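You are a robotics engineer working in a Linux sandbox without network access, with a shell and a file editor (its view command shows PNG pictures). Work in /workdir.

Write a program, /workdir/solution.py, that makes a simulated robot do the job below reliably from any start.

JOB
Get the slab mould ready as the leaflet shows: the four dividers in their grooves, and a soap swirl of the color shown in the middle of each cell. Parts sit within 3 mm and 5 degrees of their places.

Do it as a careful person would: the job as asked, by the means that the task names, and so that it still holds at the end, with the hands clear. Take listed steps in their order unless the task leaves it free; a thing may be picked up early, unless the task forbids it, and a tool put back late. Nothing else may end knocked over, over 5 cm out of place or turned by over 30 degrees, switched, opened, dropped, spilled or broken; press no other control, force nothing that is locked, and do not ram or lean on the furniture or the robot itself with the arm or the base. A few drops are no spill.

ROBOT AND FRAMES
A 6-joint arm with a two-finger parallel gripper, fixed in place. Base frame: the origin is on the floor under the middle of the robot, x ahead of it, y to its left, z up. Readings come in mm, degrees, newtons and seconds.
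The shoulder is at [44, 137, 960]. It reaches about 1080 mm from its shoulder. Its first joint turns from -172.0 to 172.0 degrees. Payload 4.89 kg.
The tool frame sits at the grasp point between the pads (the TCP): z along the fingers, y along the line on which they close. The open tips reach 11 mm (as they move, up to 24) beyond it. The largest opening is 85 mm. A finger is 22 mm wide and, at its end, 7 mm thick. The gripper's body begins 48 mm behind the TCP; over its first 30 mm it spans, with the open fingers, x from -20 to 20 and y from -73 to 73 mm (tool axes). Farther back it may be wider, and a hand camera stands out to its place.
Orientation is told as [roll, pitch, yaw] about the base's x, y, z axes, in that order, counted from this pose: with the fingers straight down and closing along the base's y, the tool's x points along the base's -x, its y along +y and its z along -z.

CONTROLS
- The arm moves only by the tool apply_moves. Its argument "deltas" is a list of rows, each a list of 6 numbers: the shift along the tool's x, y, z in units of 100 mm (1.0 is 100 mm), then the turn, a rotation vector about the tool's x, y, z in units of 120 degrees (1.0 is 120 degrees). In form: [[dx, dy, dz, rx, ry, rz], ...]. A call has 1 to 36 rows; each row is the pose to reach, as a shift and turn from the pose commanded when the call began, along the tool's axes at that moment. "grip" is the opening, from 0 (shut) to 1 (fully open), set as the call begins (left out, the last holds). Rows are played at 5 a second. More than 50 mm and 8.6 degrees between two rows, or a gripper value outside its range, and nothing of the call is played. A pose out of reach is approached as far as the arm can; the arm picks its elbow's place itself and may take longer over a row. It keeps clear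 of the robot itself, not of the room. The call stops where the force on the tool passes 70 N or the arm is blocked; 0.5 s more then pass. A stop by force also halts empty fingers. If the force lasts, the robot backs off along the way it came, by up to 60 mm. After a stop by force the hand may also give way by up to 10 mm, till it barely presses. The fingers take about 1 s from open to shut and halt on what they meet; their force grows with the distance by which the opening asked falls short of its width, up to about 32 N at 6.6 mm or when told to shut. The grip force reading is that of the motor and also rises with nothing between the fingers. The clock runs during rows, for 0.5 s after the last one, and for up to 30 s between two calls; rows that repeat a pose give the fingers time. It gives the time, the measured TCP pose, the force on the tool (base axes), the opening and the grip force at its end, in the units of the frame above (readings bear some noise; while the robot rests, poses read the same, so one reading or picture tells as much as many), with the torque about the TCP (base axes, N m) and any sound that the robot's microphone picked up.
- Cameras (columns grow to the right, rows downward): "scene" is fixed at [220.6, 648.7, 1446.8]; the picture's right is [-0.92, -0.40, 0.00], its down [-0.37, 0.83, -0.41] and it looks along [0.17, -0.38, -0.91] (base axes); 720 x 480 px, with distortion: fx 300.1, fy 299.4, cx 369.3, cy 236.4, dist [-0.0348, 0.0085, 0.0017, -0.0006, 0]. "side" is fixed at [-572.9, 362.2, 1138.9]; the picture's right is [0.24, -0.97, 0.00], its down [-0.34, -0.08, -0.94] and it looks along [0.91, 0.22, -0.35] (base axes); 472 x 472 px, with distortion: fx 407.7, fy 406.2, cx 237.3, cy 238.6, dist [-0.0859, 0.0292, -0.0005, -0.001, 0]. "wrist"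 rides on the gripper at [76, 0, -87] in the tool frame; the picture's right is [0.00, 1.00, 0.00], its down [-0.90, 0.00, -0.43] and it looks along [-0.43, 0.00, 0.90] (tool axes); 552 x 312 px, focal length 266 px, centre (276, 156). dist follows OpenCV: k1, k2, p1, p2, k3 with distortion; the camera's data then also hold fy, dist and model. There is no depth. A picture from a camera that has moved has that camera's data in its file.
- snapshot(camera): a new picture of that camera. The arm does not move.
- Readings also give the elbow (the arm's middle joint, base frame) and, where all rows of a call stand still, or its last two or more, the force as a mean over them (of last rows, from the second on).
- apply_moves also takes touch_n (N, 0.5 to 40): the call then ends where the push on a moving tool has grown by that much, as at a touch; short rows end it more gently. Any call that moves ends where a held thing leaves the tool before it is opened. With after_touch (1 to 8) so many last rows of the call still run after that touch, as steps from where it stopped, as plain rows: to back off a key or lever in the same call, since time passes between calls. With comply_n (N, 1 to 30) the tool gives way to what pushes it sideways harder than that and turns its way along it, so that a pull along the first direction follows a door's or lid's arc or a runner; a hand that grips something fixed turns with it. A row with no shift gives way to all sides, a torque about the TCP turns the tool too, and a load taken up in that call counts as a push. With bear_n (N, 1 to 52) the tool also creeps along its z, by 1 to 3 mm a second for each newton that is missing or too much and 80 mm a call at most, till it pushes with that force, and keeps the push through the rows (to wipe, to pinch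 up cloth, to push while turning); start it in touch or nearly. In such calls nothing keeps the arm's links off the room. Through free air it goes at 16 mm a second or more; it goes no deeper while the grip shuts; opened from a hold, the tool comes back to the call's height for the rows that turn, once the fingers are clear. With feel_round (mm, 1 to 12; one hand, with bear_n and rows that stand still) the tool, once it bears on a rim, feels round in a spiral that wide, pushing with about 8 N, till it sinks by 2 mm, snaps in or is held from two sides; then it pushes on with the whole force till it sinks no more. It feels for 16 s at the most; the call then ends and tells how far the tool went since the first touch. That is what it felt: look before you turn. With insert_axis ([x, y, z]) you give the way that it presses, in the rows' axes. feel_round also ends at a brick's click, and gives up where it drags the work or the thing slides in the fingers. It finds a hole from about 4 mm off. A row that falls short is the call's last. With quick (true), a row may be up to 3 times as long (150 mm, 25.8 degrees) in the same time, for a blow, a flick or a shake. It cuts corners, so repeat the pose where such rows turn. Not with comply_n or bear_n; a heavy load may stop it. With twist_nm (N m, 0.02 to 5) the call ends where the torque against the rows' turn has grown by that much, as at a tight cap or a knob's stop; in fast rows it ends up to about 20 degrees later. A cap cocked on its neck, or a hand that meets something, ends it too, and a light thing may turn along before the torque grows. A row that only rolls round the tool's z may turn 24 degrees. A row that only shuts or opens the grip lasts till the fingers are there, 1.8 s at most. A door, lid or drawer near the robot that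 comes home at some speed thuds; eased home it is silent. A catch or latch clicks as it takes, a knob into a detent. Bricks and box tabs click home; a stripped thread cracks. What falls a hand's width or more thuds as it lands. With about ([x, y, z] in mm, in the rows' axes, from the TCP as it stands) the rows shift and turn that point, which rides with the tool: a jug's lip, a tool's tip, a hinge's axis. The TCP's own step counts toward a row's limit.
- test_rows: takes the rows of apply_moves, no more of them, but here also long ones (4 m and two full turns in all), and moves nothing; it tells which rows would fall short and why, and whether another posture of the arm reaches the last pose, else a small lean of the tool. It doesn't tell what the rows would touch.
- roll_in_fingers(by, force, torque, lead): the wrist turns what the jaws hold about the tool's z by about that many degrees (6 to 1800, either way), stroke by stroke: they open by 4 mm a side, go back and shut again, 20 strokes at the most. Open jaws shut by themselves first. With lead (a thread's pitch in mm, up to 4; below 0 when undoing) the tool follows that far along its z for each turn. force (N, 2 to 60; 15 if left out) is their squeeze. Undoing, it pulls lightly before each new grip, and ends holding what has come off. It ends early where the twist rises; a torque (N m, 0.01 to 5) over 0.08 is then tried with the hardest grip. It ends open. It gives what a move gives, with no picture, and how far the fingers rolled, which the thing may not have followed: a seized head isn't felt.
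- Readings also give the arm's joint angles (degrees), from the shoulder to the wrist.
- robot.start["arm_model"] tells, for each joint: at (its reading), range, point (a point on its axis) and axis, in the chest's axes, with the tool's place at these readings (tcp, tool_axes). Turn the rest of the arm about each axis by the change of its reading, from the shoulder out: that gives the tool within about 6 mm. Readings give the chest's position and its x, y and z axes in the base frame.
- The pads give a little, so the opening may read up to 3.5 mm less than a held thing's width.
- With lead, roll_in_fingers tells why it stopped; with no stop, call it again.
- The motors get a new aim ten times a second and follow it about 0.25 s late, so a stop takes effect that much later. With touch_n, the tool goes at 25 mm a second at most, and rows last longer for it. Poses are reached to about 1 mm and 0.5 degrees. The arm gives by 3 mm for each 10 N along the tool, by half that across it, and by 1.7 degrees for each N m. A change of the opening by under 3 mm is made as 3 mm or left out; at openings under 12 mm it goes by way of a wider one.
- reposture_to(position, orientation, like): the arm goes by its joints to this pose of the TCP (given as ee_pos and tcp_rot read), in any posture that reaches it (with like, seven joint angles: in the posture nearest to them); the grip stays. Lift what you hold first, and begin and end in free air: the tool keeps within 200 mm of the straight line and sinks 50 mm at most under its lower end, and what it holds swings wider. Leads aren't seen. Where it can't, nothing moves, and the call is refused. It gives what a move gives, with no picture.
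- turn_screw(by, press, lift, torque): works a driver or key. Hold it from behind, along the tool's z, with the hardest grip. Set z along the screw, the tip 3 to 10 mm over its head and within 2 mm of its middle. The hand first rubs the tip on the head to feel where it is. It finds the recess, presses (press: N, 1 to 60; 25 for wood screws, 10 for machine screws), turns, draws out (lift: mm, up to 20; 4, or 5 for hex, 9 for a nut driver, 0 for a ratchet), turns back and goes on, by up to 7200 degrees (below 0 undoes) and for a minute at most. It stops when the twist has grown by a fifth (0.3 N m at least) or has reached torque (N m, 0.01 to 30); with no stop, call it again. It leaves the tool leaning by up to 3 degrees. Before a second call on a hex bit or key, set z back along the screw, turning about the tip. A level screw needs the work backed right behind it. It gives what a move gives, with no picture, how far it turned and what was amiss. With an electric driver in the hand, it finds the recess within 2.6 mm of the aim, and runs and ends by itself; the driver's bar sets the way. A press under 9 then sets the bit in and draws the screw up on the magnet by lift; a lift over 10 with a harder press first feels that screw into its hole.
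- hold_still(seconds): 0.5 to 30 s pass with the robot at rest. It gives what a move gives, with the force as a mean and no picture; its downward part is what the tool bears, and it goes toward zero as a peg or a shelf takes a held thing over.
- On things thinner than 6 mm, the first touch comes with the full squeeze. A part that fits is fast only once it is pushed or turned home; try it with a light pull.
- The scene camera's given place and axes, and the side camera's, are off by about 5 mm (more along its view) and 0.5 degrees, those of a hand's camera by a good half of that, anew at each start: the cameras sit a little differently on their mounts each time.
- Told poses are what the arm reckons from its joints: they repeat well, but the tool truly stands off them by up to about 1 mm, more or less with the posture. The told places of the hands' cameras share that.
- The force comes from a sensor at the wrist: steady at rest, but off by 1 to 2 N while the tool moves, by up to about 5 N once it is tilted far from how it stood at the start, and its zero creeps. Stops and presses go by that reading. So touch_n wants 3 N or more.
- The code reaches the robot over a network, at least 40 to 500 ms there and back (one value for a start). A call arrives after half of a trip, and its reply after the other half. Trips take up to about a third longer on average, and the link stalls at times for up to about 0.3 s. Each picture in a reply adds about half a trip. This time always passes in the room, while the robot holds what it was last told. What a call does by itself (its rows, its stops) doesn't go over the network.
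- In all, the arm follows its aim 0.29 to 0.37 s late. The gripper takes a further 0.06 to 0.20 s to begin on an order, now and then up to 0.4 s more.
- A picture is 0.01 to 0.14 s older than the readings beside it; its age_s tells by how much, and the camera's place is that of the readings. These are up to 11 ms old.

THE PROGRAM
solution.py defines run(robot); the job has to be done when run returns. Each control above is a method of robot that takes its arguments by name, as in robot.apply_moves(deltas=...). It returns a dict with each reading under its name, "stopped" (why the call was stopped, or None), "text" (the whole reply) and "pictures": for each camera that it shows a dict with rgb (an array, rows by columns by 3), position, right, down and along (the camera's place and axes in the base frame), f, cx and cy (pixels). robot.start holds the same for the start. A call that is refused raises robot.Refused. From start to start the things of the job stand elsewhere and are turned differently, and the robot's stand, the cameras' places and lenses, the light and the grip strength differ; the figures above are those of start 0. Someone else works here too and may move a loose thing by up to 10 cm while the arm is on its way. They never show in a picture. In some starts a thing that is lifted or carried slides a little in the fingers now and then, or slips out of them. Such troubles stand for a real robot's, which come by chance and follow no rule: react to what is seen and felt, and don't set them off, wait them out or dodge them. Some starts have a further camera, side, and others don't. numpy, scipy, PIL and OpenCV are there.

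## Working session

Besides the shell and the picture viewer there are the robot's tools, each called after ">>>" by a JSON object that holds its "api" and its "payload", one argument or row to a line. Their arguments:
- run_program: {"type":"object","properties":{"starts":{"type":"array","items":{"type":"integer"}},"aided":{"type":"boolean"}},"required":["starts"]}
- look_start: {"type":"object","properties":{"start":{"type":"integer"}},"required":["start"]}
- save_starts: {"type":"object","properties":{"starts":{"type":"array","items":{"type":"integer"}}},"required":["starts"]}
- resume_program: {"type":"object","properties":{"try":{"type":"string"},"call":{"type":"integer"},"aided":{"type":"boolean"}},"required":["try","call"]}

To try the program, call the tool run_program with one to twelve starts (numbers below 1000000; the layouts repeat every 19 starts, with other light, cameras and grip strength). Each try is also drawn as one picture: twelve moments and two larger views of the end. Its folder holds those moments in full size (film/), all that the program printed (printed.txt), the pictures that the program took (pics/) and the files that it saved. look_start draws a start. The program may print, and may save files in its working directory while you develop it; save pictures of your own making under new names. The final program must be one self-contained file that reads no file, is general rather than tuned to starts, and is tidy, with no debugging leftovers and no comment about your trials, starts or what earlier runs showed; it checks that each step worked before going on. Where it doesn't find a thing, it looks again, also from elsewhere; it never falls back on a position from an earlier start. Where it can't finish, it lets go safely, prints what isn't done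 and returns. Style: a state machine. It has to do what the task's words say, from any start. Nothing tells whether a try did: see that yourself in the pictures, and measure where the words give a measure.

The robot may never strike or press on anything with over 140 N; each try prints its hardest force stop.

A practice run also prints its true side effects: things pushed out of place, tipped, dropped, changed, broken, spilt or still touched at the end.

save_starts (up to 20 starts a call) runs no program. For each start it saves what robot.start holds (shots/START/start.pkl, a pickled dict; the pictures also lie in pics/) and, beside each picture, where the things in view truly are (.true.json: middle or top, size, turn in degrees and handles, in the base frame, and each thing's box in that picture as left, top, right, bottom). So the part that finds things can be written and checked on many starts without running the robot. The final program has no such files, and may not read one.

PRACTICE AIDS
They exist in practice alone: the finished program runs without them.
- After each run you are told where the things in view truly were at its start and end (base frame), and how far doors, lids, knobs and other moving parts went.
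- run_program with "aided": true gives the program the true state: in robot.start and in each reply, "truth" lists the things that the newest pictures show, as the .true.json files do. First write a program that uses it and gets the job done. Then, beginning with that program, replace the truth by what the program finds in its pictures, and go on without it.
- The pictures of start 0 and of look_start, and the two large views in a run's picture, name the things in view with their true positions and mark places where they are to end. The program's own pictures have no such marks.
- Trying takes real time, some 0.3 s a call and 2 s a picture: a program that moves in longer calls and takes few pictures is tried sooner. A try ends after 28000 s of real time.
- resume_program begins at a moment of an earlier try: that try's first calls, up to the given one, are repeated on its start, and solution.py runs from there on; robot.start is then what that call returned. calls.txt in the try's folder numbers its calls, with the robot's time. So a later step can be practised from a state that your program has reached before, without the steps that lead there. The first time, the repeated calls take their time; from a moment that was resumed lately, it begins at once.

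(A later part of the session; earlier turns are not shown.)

```bash
cd /workdir; ls; wc -l src/*; cat src/a_head.py src/b_view.py
```

```text
base.py
build.sh
col.py
dev.py
exp1.py
fit1.py
fit2.py
meas.py
mo.py
mont.py
mont2.py
pics
runs
shots
solution.py
src
start0
sw1.py
t_coarse.py
t_coarse2.py
tr.py
v
   77 src/a_head.py
  160 src/b_view.py
  109 src/c_mould.py
  112 src/d_divider.py
  132 src/e_swirl.py
  112 src/f_arm.py
  436 src/g_job.py
 1138 total
"""Sets up the slab mould: four dividers into their grooves, a swirl into each cell.

Lengths are in mm and angles in degrees, in the robot's base frame unless said otherwise.
"""
from collections import Counter, namedtuple

import cv2
import numpy as np
from scipy.ndimage import gaussian_filter1d, map_coordinates
from scipy.optimize import least_squares
from scipy.spatial.transform import Rotation

# The kit. The mould's own axes are u (along its long side) and v.
TABLE = 740.0
BOARD = TABLE + 6.0
BOARD_HALF = (110.0, 130.0)
RIM = TABLE + 37.0
FLOOR = TABLE + 11.0
WALL_HALF = (114.0, 93.0)       # to the inner face of the wooden walls
WALL, LINER, GROOVE = 9.0, 5.0, 5.0
PITCH = (74.0, 60.0)            # of the cells
LENGTH = {"long": 226.0, "short": 184.0}
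THICK, TALL = 4.0, 40.0
SWIRL_RADIUS, SWIRL_TALL = 15.0, 22.0

# The leaflet's view from above, with u to the right and v up.
PLAN = (("red", "yellow", "green"),
        ("yellow", "green", "red"),
        ("green", "red", "yellow"))

FULL_OPENING = 85.0
UP = np.array([0.0, 0.0, 1.0])


# ---------------------------------------------------------------- geometry

def heading(yaw):
    return np.array([np.cos(np.radians(yaw)), np.sin(np.radians(yaw)), 0.0])


def bearing(vector):
    return float(np.degrees(np.arctan2(vector[1], vector[0])))


def wrap(angle, period=360.0):
    return (angle + period / 2) % period - period / 2


def unit(vector):
    return vector / np.linalg.norm(vector, axis=-1, keepdims=True)


def turn(rotvec):
    return Rotation.from_rotvec(rotvec, degrees=True).as_matrix()


def angle_between(a, b):
    return float(np.degrees(np.arccos(np.clip(unit(a) @ unit(b), -1, 1))))


def at_height(point, z):
    return np.array([point[0], point[1], z], float)


def gap(a, b):
    """Distance between two points as seen from above."""
    return float(np.hypot(a[0] - b[0], a[1] - b[1]))


def placed(pose, points):
    """Base-frame places of points given in the frame of a pose (x, y, z, yaw)."""
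    return np.asarray(points, float) @ turn(UP * pose[3]).T + pose[:3]


def local(pose, points):
    return (np.asarray(points, float) - pose[:3]) @ turn(UP * pose[3])


# ---------------------------------------------------------------- pictures

class View:
    """A picture with its camera model; mount is a correction (shift, turn) of the told pose."""

    def __init__(self, picture, mount=np.zeros(6)):
        self.rgb = np.array(picture["rgb"], np.float32)
        axes = np.stack([picture["right"], picture["down"], picture["along"]], 1)
        self.told = np.array(picture["position"], float), Rotation.from_matrix(axes).as_matrix()
        self.focal = np.array([picture["f"], picture.get("fy", picture["f"])], float)
        self.middle = np.array([picture["cx"], picture["cy"]], float) - 0.5
        self.dist = np.array(picture.get("dist", np.zeros(5)), float)
        self.remount(mount)

    def remount(self, mount):
        origin, axes = self.told
        self.origin, self.axes = origin + axes @ mount[:3], axes @ turn(mount[3:])

    def project(self, points):
        d = (points - self.origin) @ self.axes
        depth = np.maximum(d[..., 2], 1e-3)
        x, y = np.clip(d[..., 0] / depth, -3, 3), np.clip(d[..., 1] / depth, -3, 3)
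        if self.dist.any():
            k1, k2, p1, p2, k3 = self.dist
            r = np.minimum(x * x + y * y, 3.5)
            gain = 1 + r * (k1 + r * (k2 + r * k3))
            x, y = (x * gain + 2 * p1 * x * y + p2 * (r + 2 * x * x),
                    y * gain + p1 * (r + 2 * y * y) + 2 * p2 * x * y)
        return np.stack([x, y], -1) * self.focal + self.middle

    def pixels(self, uv):
        """Colours at picture places; NaN outside the picture and on the hand."""
        return np.stack([map_coordinates(self.rgb[..., k], [uv[..., 1], uv[..., 0]],
                                         order=1, cval=np.nan) for k in range(3)], -1)

    def colours(self, points):
        return self.pixels(self.project(points))

    def plan(self, centre, reach, step):
        """The level plane through centre as a picture, with the place of each of its pixels."""
        ticks = np.arange(-int(reach / step), int(reach / step) + 1) * step
        x, y = np.meshgrid(ticks, ticks)
        places = np.stack([x, y, np.zeros_like(x)], -1) + centre
        uv = self.project(places).astype(np.float32)
        image = cv2.remap(self.rgb, uv[..., 0], uv[..., 1], cv2.INTER_LINEAR,
                          borderMode=cv2.BORDER_CONSTANT, borderValue=(np.nan,) * 3)
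        return image, places


class HandView(View):
    """A picture from the wrist, with the fingers blanked out; tool is the TCP's (place, axes)."""

    CAMERA_PLACE = np.array([76.5, 0.0, -86.9])
    CAMERA_AXES = np.array([[0.0, -0.9028, -0.4301], [1.0, 0.0, 0.0], [0.0, -0.4301, 0.9028]])
    # Outline of a finger and its links in pixels from its tip, outward and down: shut and open.
    OUTLINE = np.array([[(0, 0), (14, 0), (31, 10), (38, 56), (52, 66), (92, 62), (220, 150),
                         (0, 150), (0, 40)],
                        [(0, 0), (21, 0), (51, 12), (76, 41), (99, 72), (150, 79), (245, 150),
                         (40, 150), (-3, 36)]], float)

    def __init__(self, picture, mount, balance, opening, margin):
        super().__init__(picture, mount)
        self.rgb *= balance
        axes = self.told[1] @ self.CAMERA_AXES.T
        self.tool = self.told[0] - axes @ self.CAMERA_PLACE, axes
        share = np.clip(opening / FULL_OPENING, 0, 1)
        outline = (1 - share) * self.OUTLINE[0] + share * self.OUTLINE[1]
        hand = np.zeros(self.rgb.shape[:2], np.uint8)
        for side in (-1, 1):
            tip = self.project(self.from_tool([11.0, side * opening / 2, tip_depth(opening) - 2]))
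            cv2.fillPoly(hand, [np.round(tip + outline * [side, 1]).astype(np.int32)], 1)
        self.rgb[cv2.dilate(hand, disc(margin)) > 0] = np.nan

    def from_tool(self, points):
        return np.asarray(points, float) @ self.tool[1].T + self.tool[0]

    def to_tool(self, points):
        return (np.asarray(points, float) - self.tool[0]) @ self.tool[1]


def tip_depth(opening):
    """How far the fingertips reach beyond the TCP."""
    return 24.0 - 13.0 * (opening / FULL_OPENING) ** 3


def disc(radius):
    return cv2.getStructuringElement(cv2.MORPH_ELLIPSE, (2 * radius + 1,) * 2)


def tints(rgb):
    """Warmth (red over blue) and redness (red over green); neither depends on brightness."""
    r, g, b = np.moveaxis(np.log(np.maximum(rgb, 0) + 4.0), -1, 0)
    return r - b, r - g


def find_outlines(view, centre, reach, half, flanks, step=3.0, count=1):
    """Rectangles whose outline is wood-coloured against flanks, given as (mm outward, weight).

    Returns (score, pose) pairs, best first."""
    image, _ = view.plan(centre, reach * 1.2, step)
    warmth = tints(image)[0]
    mid = warmth.shape[0] // 2
    best, best_yaw = np.full(warmth.shape, -9.0, np.float32), np.zeros(warmth.shape)

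    def turned(values, yaw, border):
        matrix = cv2.getRotationMatrix2D((mid, mid), yaw, 1.0)
        return cv2.warpAffine(values, matrix, values.shape, borderValue=border)

    for yaw in np.arange(0.0, 180.0, 3.0):
        level = turned(warmth, yaw, np.nan)
        sides = []
        for axis in (0, 1):
            span = 2 * int(half[1 - axis] / step) + 1
            for sign in (-1, 1):
                contrast = sum(weight * np.nan_to_num(np.clip(
                    level - np.roll(level, -sign * round(out / step), 1 - axis), -0.35, 0.35))
                    for out, weight in flanks) / 0.35
                along = cv2.blur(contrast, (1, span) if axis == 0 else (span, 1))
                sides.append(np.roll(along, -sign * round(half[axis] / step), 1 - axis))
        score = turned(0.7 * np.mean(sides, 0) + 0.3 * np.min(sides, 0), -yaw, -9.0)
        best_yaw[score > best] = yaw
        best = np.maximum(best, score)
    found = []
    for _ in range(count):
        row, col = np.unravel_index(best.argmax(), best.shape)
        place = centre + step * np.array([col - mid, row - mid, 0.0])
        found.append((float(best[row, col]), np.r_[place, best_yaw[row, col]]))
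        cv2.circle(best, (int(col), int(row)), int(150 / step), -9.0, -1)
    return found


def find_mould(view, centre, reach, count=1):
    """Rough poses of things that look like the mould's rim, best first."""
    half = [h + WALL / 2 for h in WALL_HALF]
    found = find_outlines(view, at_height(centre, RIM), reach, half,
                          ((-9.0, 0.7), (12.0, 0.3)), count=count)
    return [(score, pose) for score, pose in found if score > 0.3]


def find_boards(view, centre, reach):
    """Rough poses of the board with the dividers and the one with the swirls, by name."""
    half = [h - 6.0 for h in BOARD_HALF]
    boards = {}
    for score, pose in find_outlines(view, at_height(centre, BOARD), reach, half,
                                     ((12.0, 1.0),), count=4):
        if score < 0.3:
            break
        image = view.plan(at_height(pose, BOARD + 12.0), 105.0, 2.0)[0]
        warmth, redness = (t[np.isfinite(t)] for t in tints(image))
        if warmth.size < 2000:
            continue
        blue = np.percentile(warmth, 75) - np.percentile(warmth, 2)
        green, red = np.abs(np.percentile(redness, [1, 99]) - np.median(redness))
        if red > 0.42 and green > 0.28:
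            boards.setdefault("swirls", pose)
        elif blue > 0.64 and green < 0.42:
            boards.setdefault("dividers", pose)
    return boards
```

```bash
cd /workdir; cat src/c_mould.py src/d_divider.py
```

```text
# ---------------------------------------------------------------- edges, and the mould

Edges = namedtuple("Edges", "points seen normals")


def edge_profiles(view, points, tangents, outward, reach):
    """Colour profiles across model edges: the steps (px), profiles, picture places and normals."""
    uv = view.project(points)
    along = unit(view.project(points + tangents) - uv + 1e-9)
    normals = along[:, ::-1] * [-1, 1]
    normals *= np.sign(((view.project(points + outward) - uv) * normals).sum(1))[:, None]
    steps = np.arange(-reach - 3.0, reach + 3.01, 0.25)
    line = uv[:, None] + steps[:, None] * normals[:, None]
    profiles = np.mean([view.pixels(line + k * along[:, None]) for k in (-1, 0, 1)], 0)
    return steps, profiles, uv, normals


def slope(profiles):
    return 4 * gaussian_filter1d(profiles, 3, axis=1, order=1)


def peaks(steps, strength):
    """Sub-pixel place and height of each row's highest peak; the height is 0 if there is none."""
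    inner = np.nan_to_num(strength[:, 11:-11])
    rows, top = np.arange(len(inner)), inner.argmax(1)
    k = top.clip(1, inner.shape[1] - 2)
    a, b, c = inner[rows, k - 1], inner[rows, k], inner[rows, k + 1]
    shift = np.clip(0.5 * (a - c) / np.minimum(a - 2 * b + c, -1e-9), -1, 1)
    clear = (top == k) & np.isfinite(strength[:, 11:-11]).all(1)
    return steps[11 + k] + 0.25 * shift, b * clear


def misfit(view, pose, edges):
    """Distances in pixels from the seen edges to those of a model at pose."""
    return ((edges.seen - view.project(placed(pose, edges.points))) * edges.normals).sum(1)


def rim_model():
    """Points and outward normals of the seam between liner and wood, and of the walls' outside."""
    points, normals, outer = [], [], []
    for axis in (0, 1):
        for sign in (-1, 1):
            normal = sign * np.eye(3)[axis]
            for t in np.arange(8.0 - WALL_HALF[1 - axis], WALL_HALF[1 - axis] - 7.0, 4.0):
                if abs(abs(t) - PITCH[1 - axis] / 2) > 6:
                    for out in (0.0, WALL):
                        points.append(normal * (WALL_HALF[axis] + out) + t * np.eye(3)[1 - axis])
                        normals.append(normal)
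                        outer.append(out > 0)
    return np.array(points), np.array(normals), np.array(outer)


def rim_edges(view, pose, reach):
    points, normals, outer = rim_model()
    outward = normals @ turn(UP * pose[3]).T
    steps, profiles, uv, across = edge_profiles(
        view, placed(pose, points), np.cross(UP, outward), outward, reach)
    rise = slope(profiles)
    warming = slope(tints(profiles)[0])
    strength = np.where(outer[:, None], (rise[..., 2] - rise[..., 0]) * (warming < -0.02),
                        -rise[..., 2] * (warming > 0.02))
    offset, height = peaks(steps, strength)
    against_table = ((local(pose, view.origin) - points) * normals).sum(1) < -5
    good = (height > np.where(outer, 7.0, 14.0)) & (against_table | ~outer)
    return Edges(points[good], (uv + offset[:, None] * across)[good], across[good])


def fit_mould(view, guess):
    """The mould's exact pose near guess and the edges that show it, or None."""
    pose = at_height(guess, RIM).tolist() + [guess[3]]
    pose = np.array(pose)
    for reach in (10, 5, 3, 2):
        edges = rim_edges(view, pose, reach)
        if len(edges.points) < 40:
            return None
        pose = least_squares(lambda p: np.r_[misfit(view, p, edges), 0.3 * (p[2] - RIM)],
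                             pose, loss="cauchy", f_scale=reach / 6).x
    near = np.abs(misfit(view, pose, edges)) < 0.7
    on_ends = np.abs(edges.points[:, 0]) >= WALL_HALF[0]
    if near.mean() < 0.7 or min((near & on_ends).sum(), (near & ~on_ends).sum()) < 12:
        return None
    return pose, Edges(*(field[near] for field in edges))


def calibrate(sights):
    """The hand camera's mount error from (view, mould pose, edges) of one resting mould.

    Returns the mount, the mould's pose and the worst view's misfit in pixels."""
    def misfits(x):
        for view, _, _ in sights:
            view.remount(x[3:])
        pose = np.array([x[0], x[1], RIM, x[2]])
        return [misfit(view, pose, edges) for view, _, edges in sights]

    first = np.r_[sights[0][1][[0, 1, 3]], np.zeros(6)]
    x = least_squares(lambda x: np.concatenate(misfits(x)), first, loss="soft_l1", f_scale=0.4).x
    return x[3:], np.array([x[0], x[1], RIM, x[2]]), max(np.median(np.abs(m)) for m in misfits(x))


def colour_balance(view, mould):
    """Channel gains that make the table round the mould come out grey."""
    points, normals, outer = rim_model()
    ring = points[outer] + 25.0 * normals[outer] - UP * (RIM - TABLE)
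    colours = view.colours(placed(mould, ring))
    colours = colours[np.abs(tints(colours)[0]) < 0.4]
    grey = np.median(colours / colours.mean(1, keepdims=True), 0)
    return (1 / grey).astype(np.float32)


# ---------------------------------------------------------------- dividers

# A divider is held so that the camera looks down on one of its ends.
GRIP_FROM_END, GRIP_OVER_TOP = 79.0, 5.0


def find_dividers(view, kind, centre, reach):
    """Rough poses (middle of the top edge) of the dividers of a kind that stand on a board."""
    image, places = view.plan(at_height(centre, BOARD + TALL / 2), reach, 1.0)
    warmth = tints(cv2.GaussianBlur(image, (0, 0), 0.7))[0]
    blue = (warmth < -0.25).astype(np.uint8)
    if kind == "long":
        mask = blue
    else:
        wood = (warmth > 0.27).astype(np.uint8)
        mask = cv2.morphologyEx(wood, cv2.MORPH_CLOSE, disc(16))
        mask &= (warmth <= 0.27) & (cv2.dilate(blue, disc(20)) == 0)
    count, labels = cv2.connectedComponents(cv2.dilate(mask, disc(1)))
    found = []
    for label in range(1, count):
        points = places[(labels == label) & (mask > 0)]
        if len(points) < 300:
            continue
        (x, y), sizes, yaw = cv2.minAreaRect(points[:, :2].astype(np.float32))
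        yaw += 90 * (sizes[1] > sizes[0])
        if 0.8 < max(sizes) / LENGTH[kind] < 1.3 and min(sizes) < 32:
            found.append(np.array([x, y, BOARD + TALL, wrap(yaw, 180)]))
    return found


def side_edges(view, pose, stations, reach):
    """The two long edges of a divider's top, found as a pair at stations along it."""
    rows = []
    for side in (-1, 1):
        points = np.c_[stations, np.full(len(stations), side * THICK / 2), np.zeros(len(stations))]
        steps, profiles, uv, across = edge_profiles(
            view, placed(pose, points), heading(pose[3]), side * heading(pose[3] + 90), reach)
        rows.append((points, np.linalg.norm(slope(profiles), axis=2), uv, across))
    pair, _ = peaks(steps, np.sqrt(rows[0][1][:, ::-1] * rows[1][1]))
    edges = []
    for side, (points, strength, uv, across) in zip((-1, 1), rows):
        offset, height = peaks(steps, strength * (np.abs(steps - side * pair[:, None]) < 1.6))
        good = (height > 6.0) & (np.abs(offset - side * pair) < 1.1)
        edges.append((points[good], (uv + offset[:, None] * across)[good], across[good]))
    return Edges(*(np.concatenate(fields) for fields in zip(*edges)))


def fit_top_line(view, pose, stations, reach):
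    """Shifts and turns pose so that its top edge lies on the one seen, or gives None."""
    def moved(x):
        return np.r_[pose[:3] + x[0] * heading(pose[3] + 90), pose[3] + x[1]]

    for reach in (reach, 2):
        edges = side_edges(view, pose, stations, reach)
        if len(edges.points) < 0.7 * len(stations):
            return None
        pose = moved(least_squares(lambda x: misfit(view, moved(x[:2]), edges) - x[2], np.zeros(3),
                                   loss="cauchy", f_scale=reach / 8).x)
    return pose if np.median(np.abs(misfit(view, pose, edges))) < 1.2 else None


def fit_near_end(view, kind, pose, reach):
    """Slides pose along its length until its end by the camera lies on the one seen, or None."""
    shifts = np.arange(-reach - 6.0, reach + 6.0, 0.1)

    def strip(*offsets):
        return np.mean([view.colours(placed(pose, np.c_[
            shifts - LENGTH[kind] / 2, np.full(len(shifts), y), np.zeros(len(shifts))]))
            for y in offsets], 0)

    middle = strip(-1.0, 0.0, 1.0)
    standout = np.minimum(*(np.linalg.norm(middle - strip(y), axis=1) for y in (-3.7, 3.7)))
    standout = np.convolve(np.nan_to_num(standout), np.ones(40) / 40, "same")
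    begins = np.maximum(np.roll(standout, -25) - np.roll(standout, 25), 0)
    change = 10 * np.linalg.norm(gaussian_filter1d(middle, 4, axis=0, order=1), axis=1)
    score = np.nan_to_num(change * np.sqrt(begins)) * (np.abs(shifts) < reach)
    best = score.argmax()
    if score[best] < 25:
        return None
    best += np.nan_to_num(change[best - 6:best + 7]).argmax() - 6
    return np.r_[pose[:3] + shifts[best] * heading(pose[3]), pose[3]]


def fit_divider(view, kind, guess):
    """The exact pose of a standing divider, seen from above one of its ends, or None."""
    half = LENGTH[kind] / 2
    pose = fit_top_line(view, guess, np.arange(20 - half, half - 30, 3.0), 7)
    return None if pose is None else fit_near_end(view, kind, pose, 30.0)


def fit_held_divider(view, kind):
    """The pose of the divider between the fingers, or None if its end is out of sight."""
    half = LENGTH[kind] / 2
    middle = view.from_tool([GRIP_FROM_END - half, 0.0, GRIP_OVER_TOP])
    guess = np.r_[middle, bearing(-view.tool[1][:, 0])]
    pose = fit_top_line(view, guess, np.arange(8.0, 62.0, 1.5) - half, 5)
    return None if pose is None else fit_near_end(view, kind, pose, 25.0)


def is_seated(view, kind, pose):
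    """Whether a divider stands at pose in the mould, judged by its outline against the floor."""
    stations = np.array([cell * PITCH[kind == "short"] + t for cell in (-1, 0, 1)
                         for t in range(-16, 17, 4)], float)
    far = -np.sign(local(pose, view.origin)[1])
    top, beyond = (view.colours(placed(pose, np.c_[stations, 0 * stations + far * y, 0 * stations]))
                   for y in (0.3, 4.5))
    if kind == "long":
        return np.mean((tints(top)[0] < -0.3) & ~(tints(beyond)[0] < -0.3)) > 0.7
    print('seated',np.round(top.sum(1)/beyond.sum(1),2))
    return np.mean(top.sum(1) < 0.86 * beyond.sum(1)) > 0.6
```

```bash
cd /workdir; cat src/e_swirl.py src/f_arm.py
```

```text
# ---------------------------------------------------------------- swirls

Swirl = namedtuple("Swirl", "colour centre axis")
SPIRAL_START, SPIRAL_PITCH, SPIRAL_TURNS = 1.95, 4.08, 2.5


def colour_masks(rgb):
    warmth, redness = tints(rgb)
    return {"red": (redness > 0.55) & (warmth - redness < 0.4),
            "yellow": (warmth - redness > 0.62) & (redness > 0.0) & (redness < 0.4),
            "green": redness < -0.25}


def spiral_model():
    """Points on a swirl's top, and how white the spiral makes each."""
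    ticks = np.arange(-13.6, 13.7, 0.8)
    points = np.array([(x, y, 0.0) for x in ticks for y in ticks if np.hypot(x, y) < 13.7])
    t = np.linspace(0, SPIRAL_TURNS, 900)
    line = (SPIRAL_START + SPIRAL_PITCH * t)[:, None] * np.c_[
        np.cos(2 * np.pi * t), np.sin(2 * np.pi * t), 0 * t]
    off = np.linalg.norm(points[:, None] - line, axis=2).min(1)
    return points, np.exp(-off ** 2 / 2)


SPIRAL_POINTS, SPIRAL_WHITE = spiral_model()


def spiral_scores(view, top, axis, reach):
    """Maps of the plane through top: likeness to the spiral, its spin, and each pixel's place."""
    face, step = turn(swing_between(UP, axis)), 0.7
    ticks = np.arange(-int((reach + 13) / step), int((reach + 13) / step) + 1) * step
    x, y = np.meshgrid(ticks, ticks)
    places = np.stack([x, y, 0 * x], -1) @ face.T + top
    uv = view.project(places).astype(np.float32)
    white = np.log(cv2.remap(view.rgb[..., 2], uv[..., 0], uv[..., 1], cv2.INTER_LINEAR,
                             borderMode=cv2.BORDER_CONSTANT, borderValue=np.nan) + 30)
    white = np.nan_to_num(white - cv2.GaussianBlur(white, (9, 9), 2.5)).astype(np.float32)
    x, y = np.meshgrid(np.arange(-18, 19) * step, np.arange(-18, 19) * step)
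    r = np.hypot(x, y)
    window = ((r > 2) & (r < 11.5)).astype(np.float32)
    wave = window * np.exp(1j * (2 * np.pi * (r - SPIRAL_START) / SPIRAL_PITCH - np.arctan2(y, x)))
    reply = cv2.filter2D(white, -1, wave.real) + 1j * cv2.filter2D(white, -1, wave.imag)
    power = np.maximum(cv2.filter2D(white * white, -1, window), 0) + 2e-4 * window.sum()
    score = np.abs(reply) / np.sqrt(power * window.sum() / 2)
    score[np.linalg.norm(places - top, axis=2) > reach] = 0
    return score, -np.degrees(np.angle(reply)), places


def spiral_match(view, top, axis, reach):
    """The best likeness to the spiral in the plane through top: (score, place, face's axes)."""
    score, spin, places = spiral_scores(view, top, axis, reach)
    best = np.unravel_index(score.argmax(), score.shape)
    return float(score[best]), places[best], turn(swing_between(UP, axis)) @ turn(UP * spin[best])


def summits(score, least, radius):
    """The (row, column) of a map's peaks over least, no two within radius."""
    score, found = score.astype(np.float32), []
    while score.max() > least:
        found.append(np.unravel_index(score.argmax(), score.shape))
        cv2.circle(score, (int(found[-1][1]), int(found[-1][0])), radius, 0.0, -1)
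    return found


def find_swirls(view, centre, reach):
    """Rough places of swirls: spirals, and swirl-sized patches of soap colour without one."""
    score, _, places = spiral_scores(view, at_height(centre, BOARD + SWIRL_TALL), UP, reach)
    found = [Swirl(paint_colour(view, places[spot], UP), places[spot] - UP * SWIRL_TALL / 2, UP)
             for spot in summits(score, 0.6, 40)]
    image, places = view.plan(at_height(centre, BOARD + SWIRL_TALL / 2), reach, 1.0)
    for colour, mask in colour_masks(image).items():
        mask = cv2.morphologyEx(mask.astype(np.uint8), cv2.MORPH_CLOSE, disc(11))
        cover = cv2.GaussianBlur(mask.astype(np.float32), (0, 0), 9.0)
        found += [Swirl(colour, places[spot], UP) for spot in summits(cover, 0.35, 30)
                  if all(gap(places[spot], other.centre) > 28 for other in found)]
    return found


def fit_spiral(view, top, face, slack):
    """Refines a spiral's pose; its height may change by about slack. Gives likeness, top, axis."""
    model = (SPIRAL_WHITE - SPIRAL_WHITE.mean()) / SPIRAL_WHITE.std()
    ray = unit(top - view.origin)
    frame = turn(swing_between(UP, -ray))

    def posed(x):
        return top + frame @ x[:3], turn(4 * x[3:]) @ face

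    def shades(x):
        place, axes = posed(x)
        uv = view.project(SPIRAL_POINTS @ axes.T + place)
        return map_coordinates(view.rgb[..., 2], uv.T[::-1], order=1, cval=np.nan)

    shown = np.isfinite(shades(np.zeros(6)))
    if shown.mean() < 0.6:
        return 0.0, top, face[:, 2]
    ramp = np.linalg.qr(np.c_[SPIRAL_POINTS[shown, :2], np.ones(shown.sum())])[0]

    def levelled(values):
        values = np.nan_to_num(values[shown] - np.nanmean(values[shown]))
        return unit(values - ramp @ (ramp.T @ values) + 1e-9)

    wanted = levelled(model)
    x = least_squares(lambda x: np.r_[levelled(shades(x)) - wanted, 0.03 * x[2] / slack],
                      np.zeros(6), max_nfev=30, jac="3-point").x
    place, axes = posed(x)
    return float(levelled(shades(x)) @ wanted), place, axes[:, 2]


def fit_swirl(view, guess, reach, tilts=(0.0,), slack=5.0):
    """The swirl near guess, from the spiral on its top, or None; tilts are tried all round."""
    top = guess.centre + guess.axis * SWIRL_TALL / 2
    tried = [turn(swing_between(UP, guess.axis)) @ turn(tilt * heading(yaw)) @ UP
             for tilt in tilts for yaw in (range(0, 360, 45) if tilt else (0,))]
    matches = sorted((spiral_match(view, top, axis, reach) for axis in tried), key=lambda m: -m[0])
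    fits = [fit_spiral(view, place, face, slack) for score, place, face in matches[:3] if score > 0.4]
    fits = [fit for fit in fits if angle_between(fit[2], guess.axis) < max(tilts) + 22]
    if not fits:
        return None
    likeness, top, axis = max(fits, key=lambda fit: fit[0])
    if likeness < 0.6:
        return None
    return Swirl(paint_colour(view, top, axis), top - axis * SWIRL_TALL / 2, axis)


def paint_colour(view, top, axis):
    face = SPIRAL_POINTS @ turn(swing_between(UP, axis)).T + top
    colours = np.nan_to_num(view.colours(face))
    r, g, b = colours[np.argsort(np.ptp(colours, axis=1))[-250:]].mean(0)
    hue = np.degrees(np.arctan2(np.sqrt(3) * (g - b), 2 * r - g - b))
    return "red" if hue < 25 else "yellow" if hue < 80 else "green"


# ---------------------------------------------------------------- the arm

FINGERS_DOWN = np.diag([-1.0, 1.0, -1.0])
FIRST_AXIS = np.array([60.0, 0.0, 960.0])


def tool_axes(yaw, swing=np.zeros(3)):
    """Axes of a tool that heads along yaw, its camera behind it, then swung off the vertical."""
    return turn(swing) @ turn(UP * yaw) @ FINGERS_DOWN


def swing_between(a, b):
    """The shortest turn from direction a to direction b, as a rotation vector."""
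    return unit(np.cross(a, b) + 1e-12) * angle_between(a, b)


def leaning(yaw, lean):
    """The swing that makes the fingers point ahead along yaw by lean."""
    return heading(yaw - 90) * lean


def arm_posture(place, axes):
    """The first joint's angle and the stretch from shoulder to wrist at this tool pose."""
    wrist = place - 242.0 * axes[:, 2] - FIRST_AXIS
    swivel = bearing(wrist) - np.degrees(np.arcsin(133.3 / max(np.hypot(*wrist[:2]), 140.0)))
    wrist = wrist - 100.0 * unit(np.cross(axes[:, 2], heading(swivel + 90)))
    return swivel, float(np.hypot(wrist @ heading(swivel), wrist[2]))


def outward(place):
    """The heading that points away from the robot at place."""
    return arm_posture(at_height(place, RIM), FINGERS_DOWN)[0]


def nearest_yaw(yaw, towards, period=180.0):
    return towards + wrap(yaw - towards, period)


def in_reach(place, axes):
    return arm_posture(place, axes)[1] < 803.0


class Arm:
    """Moves the tool along straight legs and keeps track of its commanded pose."""

    def __init__(self, robot):
        self.robot = robot
        self.reply = robot.start
        self.place, self.axes = self.measured()

    def measured(self):
        turned = Rotation.from_euler("xyz", self.reply["tcp_rot"], degrees=True).as_matrix()
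        return np.array(self.reply["ee_pos"], float), turned @ FINGERS_DOWN

    @property
    def opening(self):
        return self.reply["grip_width"]

    @property
    def force(self):
        return np.array(self.reply["ft_force"], float)

    @staticmethod
    def parameters(place, axes):
        """Place, swing and yaw, with the yaw on the branch that the last joint can take."""
        swing = swing_between(-UP, axes[:, 2])
        yaw = bearing(-(turn(-swing) @ axes[:, 0]))
        return np.r_[place, swing, nearest_yaw(yaw, arm_posture(place, axes)[0], 360.0)]

    def go(self, *legs, step=40.0, grip=None, rest=1, **options):
        """Goes through the (place, axes) legs; returns whether it got to the end unstopped."""
        here, poses = self.parameters(self.place, self.axes), []
        for place, axes in legs:
            there = self.parameters(np.asarray(place, float), axes)
            change = there - here
            count = max(np.linalg.norm(change[:3]) / step,
                        (np.linalg.norm(change[3:6]) + abs(change[6])) / 8.0, 1.0)
            for share in np.linspace(0, 1, int(np.ceil(count - 1e-6)) + 1)[1:]:
                between = here + share * change
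                poses.append((between[:3], tool_axes(between[6], between[3:6])))
            here = there
        poses += poses[-1:] * rest
        if grip is not None:
            options["grip"] = float(np.clip(grip / FULL_OPENING, 0, 1))
        return all(self.play(poses[k:k + 36], options) for k in range(0, len(poses), 36))

    def play(self, poses, options):
        rows = [np.r_[(place - self.place) @ self.axes / 100,
                      Rotation.from_matrix(self.axes.T @ axes).as_rotvec(degrees=True) / 120].tolist()
                for place, axes in poses]
        self.reply = self.robot.apply_moves(deltas=rows, **options)
        place, axes = self.measured()
        start, (self.place, self.axes) = self.place, poses[-1]
        way = self.place - start
        arrived = not self.reply["stopped"] and np.linalg.norm(place - self.place) < 5
        if not arrived:
            self.place = start + unit(way + 1e-9) * ((place - start) @ unit(way + 1e-9))
        slip = Rotation.from_matrix(axes @ self.axes.T).as_rotvec(degrees=True)
        if np.linalg.norm(place - self.place) > 3 or np.linalg.norm(slip) > 1.5:
            self.place, self.axes = place, axes
        elif arrived and np.linalg.norm(way) > 30:
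            self.place = self.place + 0.3 * (place - self.place)
            self.axes = turn(0.3 * slip) @ self.axes
        return arrived

    def shift(self, vector, **options):
        return self.go((self.place + vector, self.axes), **options)

    def set_grip(self, opening, rest=5):
        self.shift(np.zeros(3), grip=opening, rest=rest)
```

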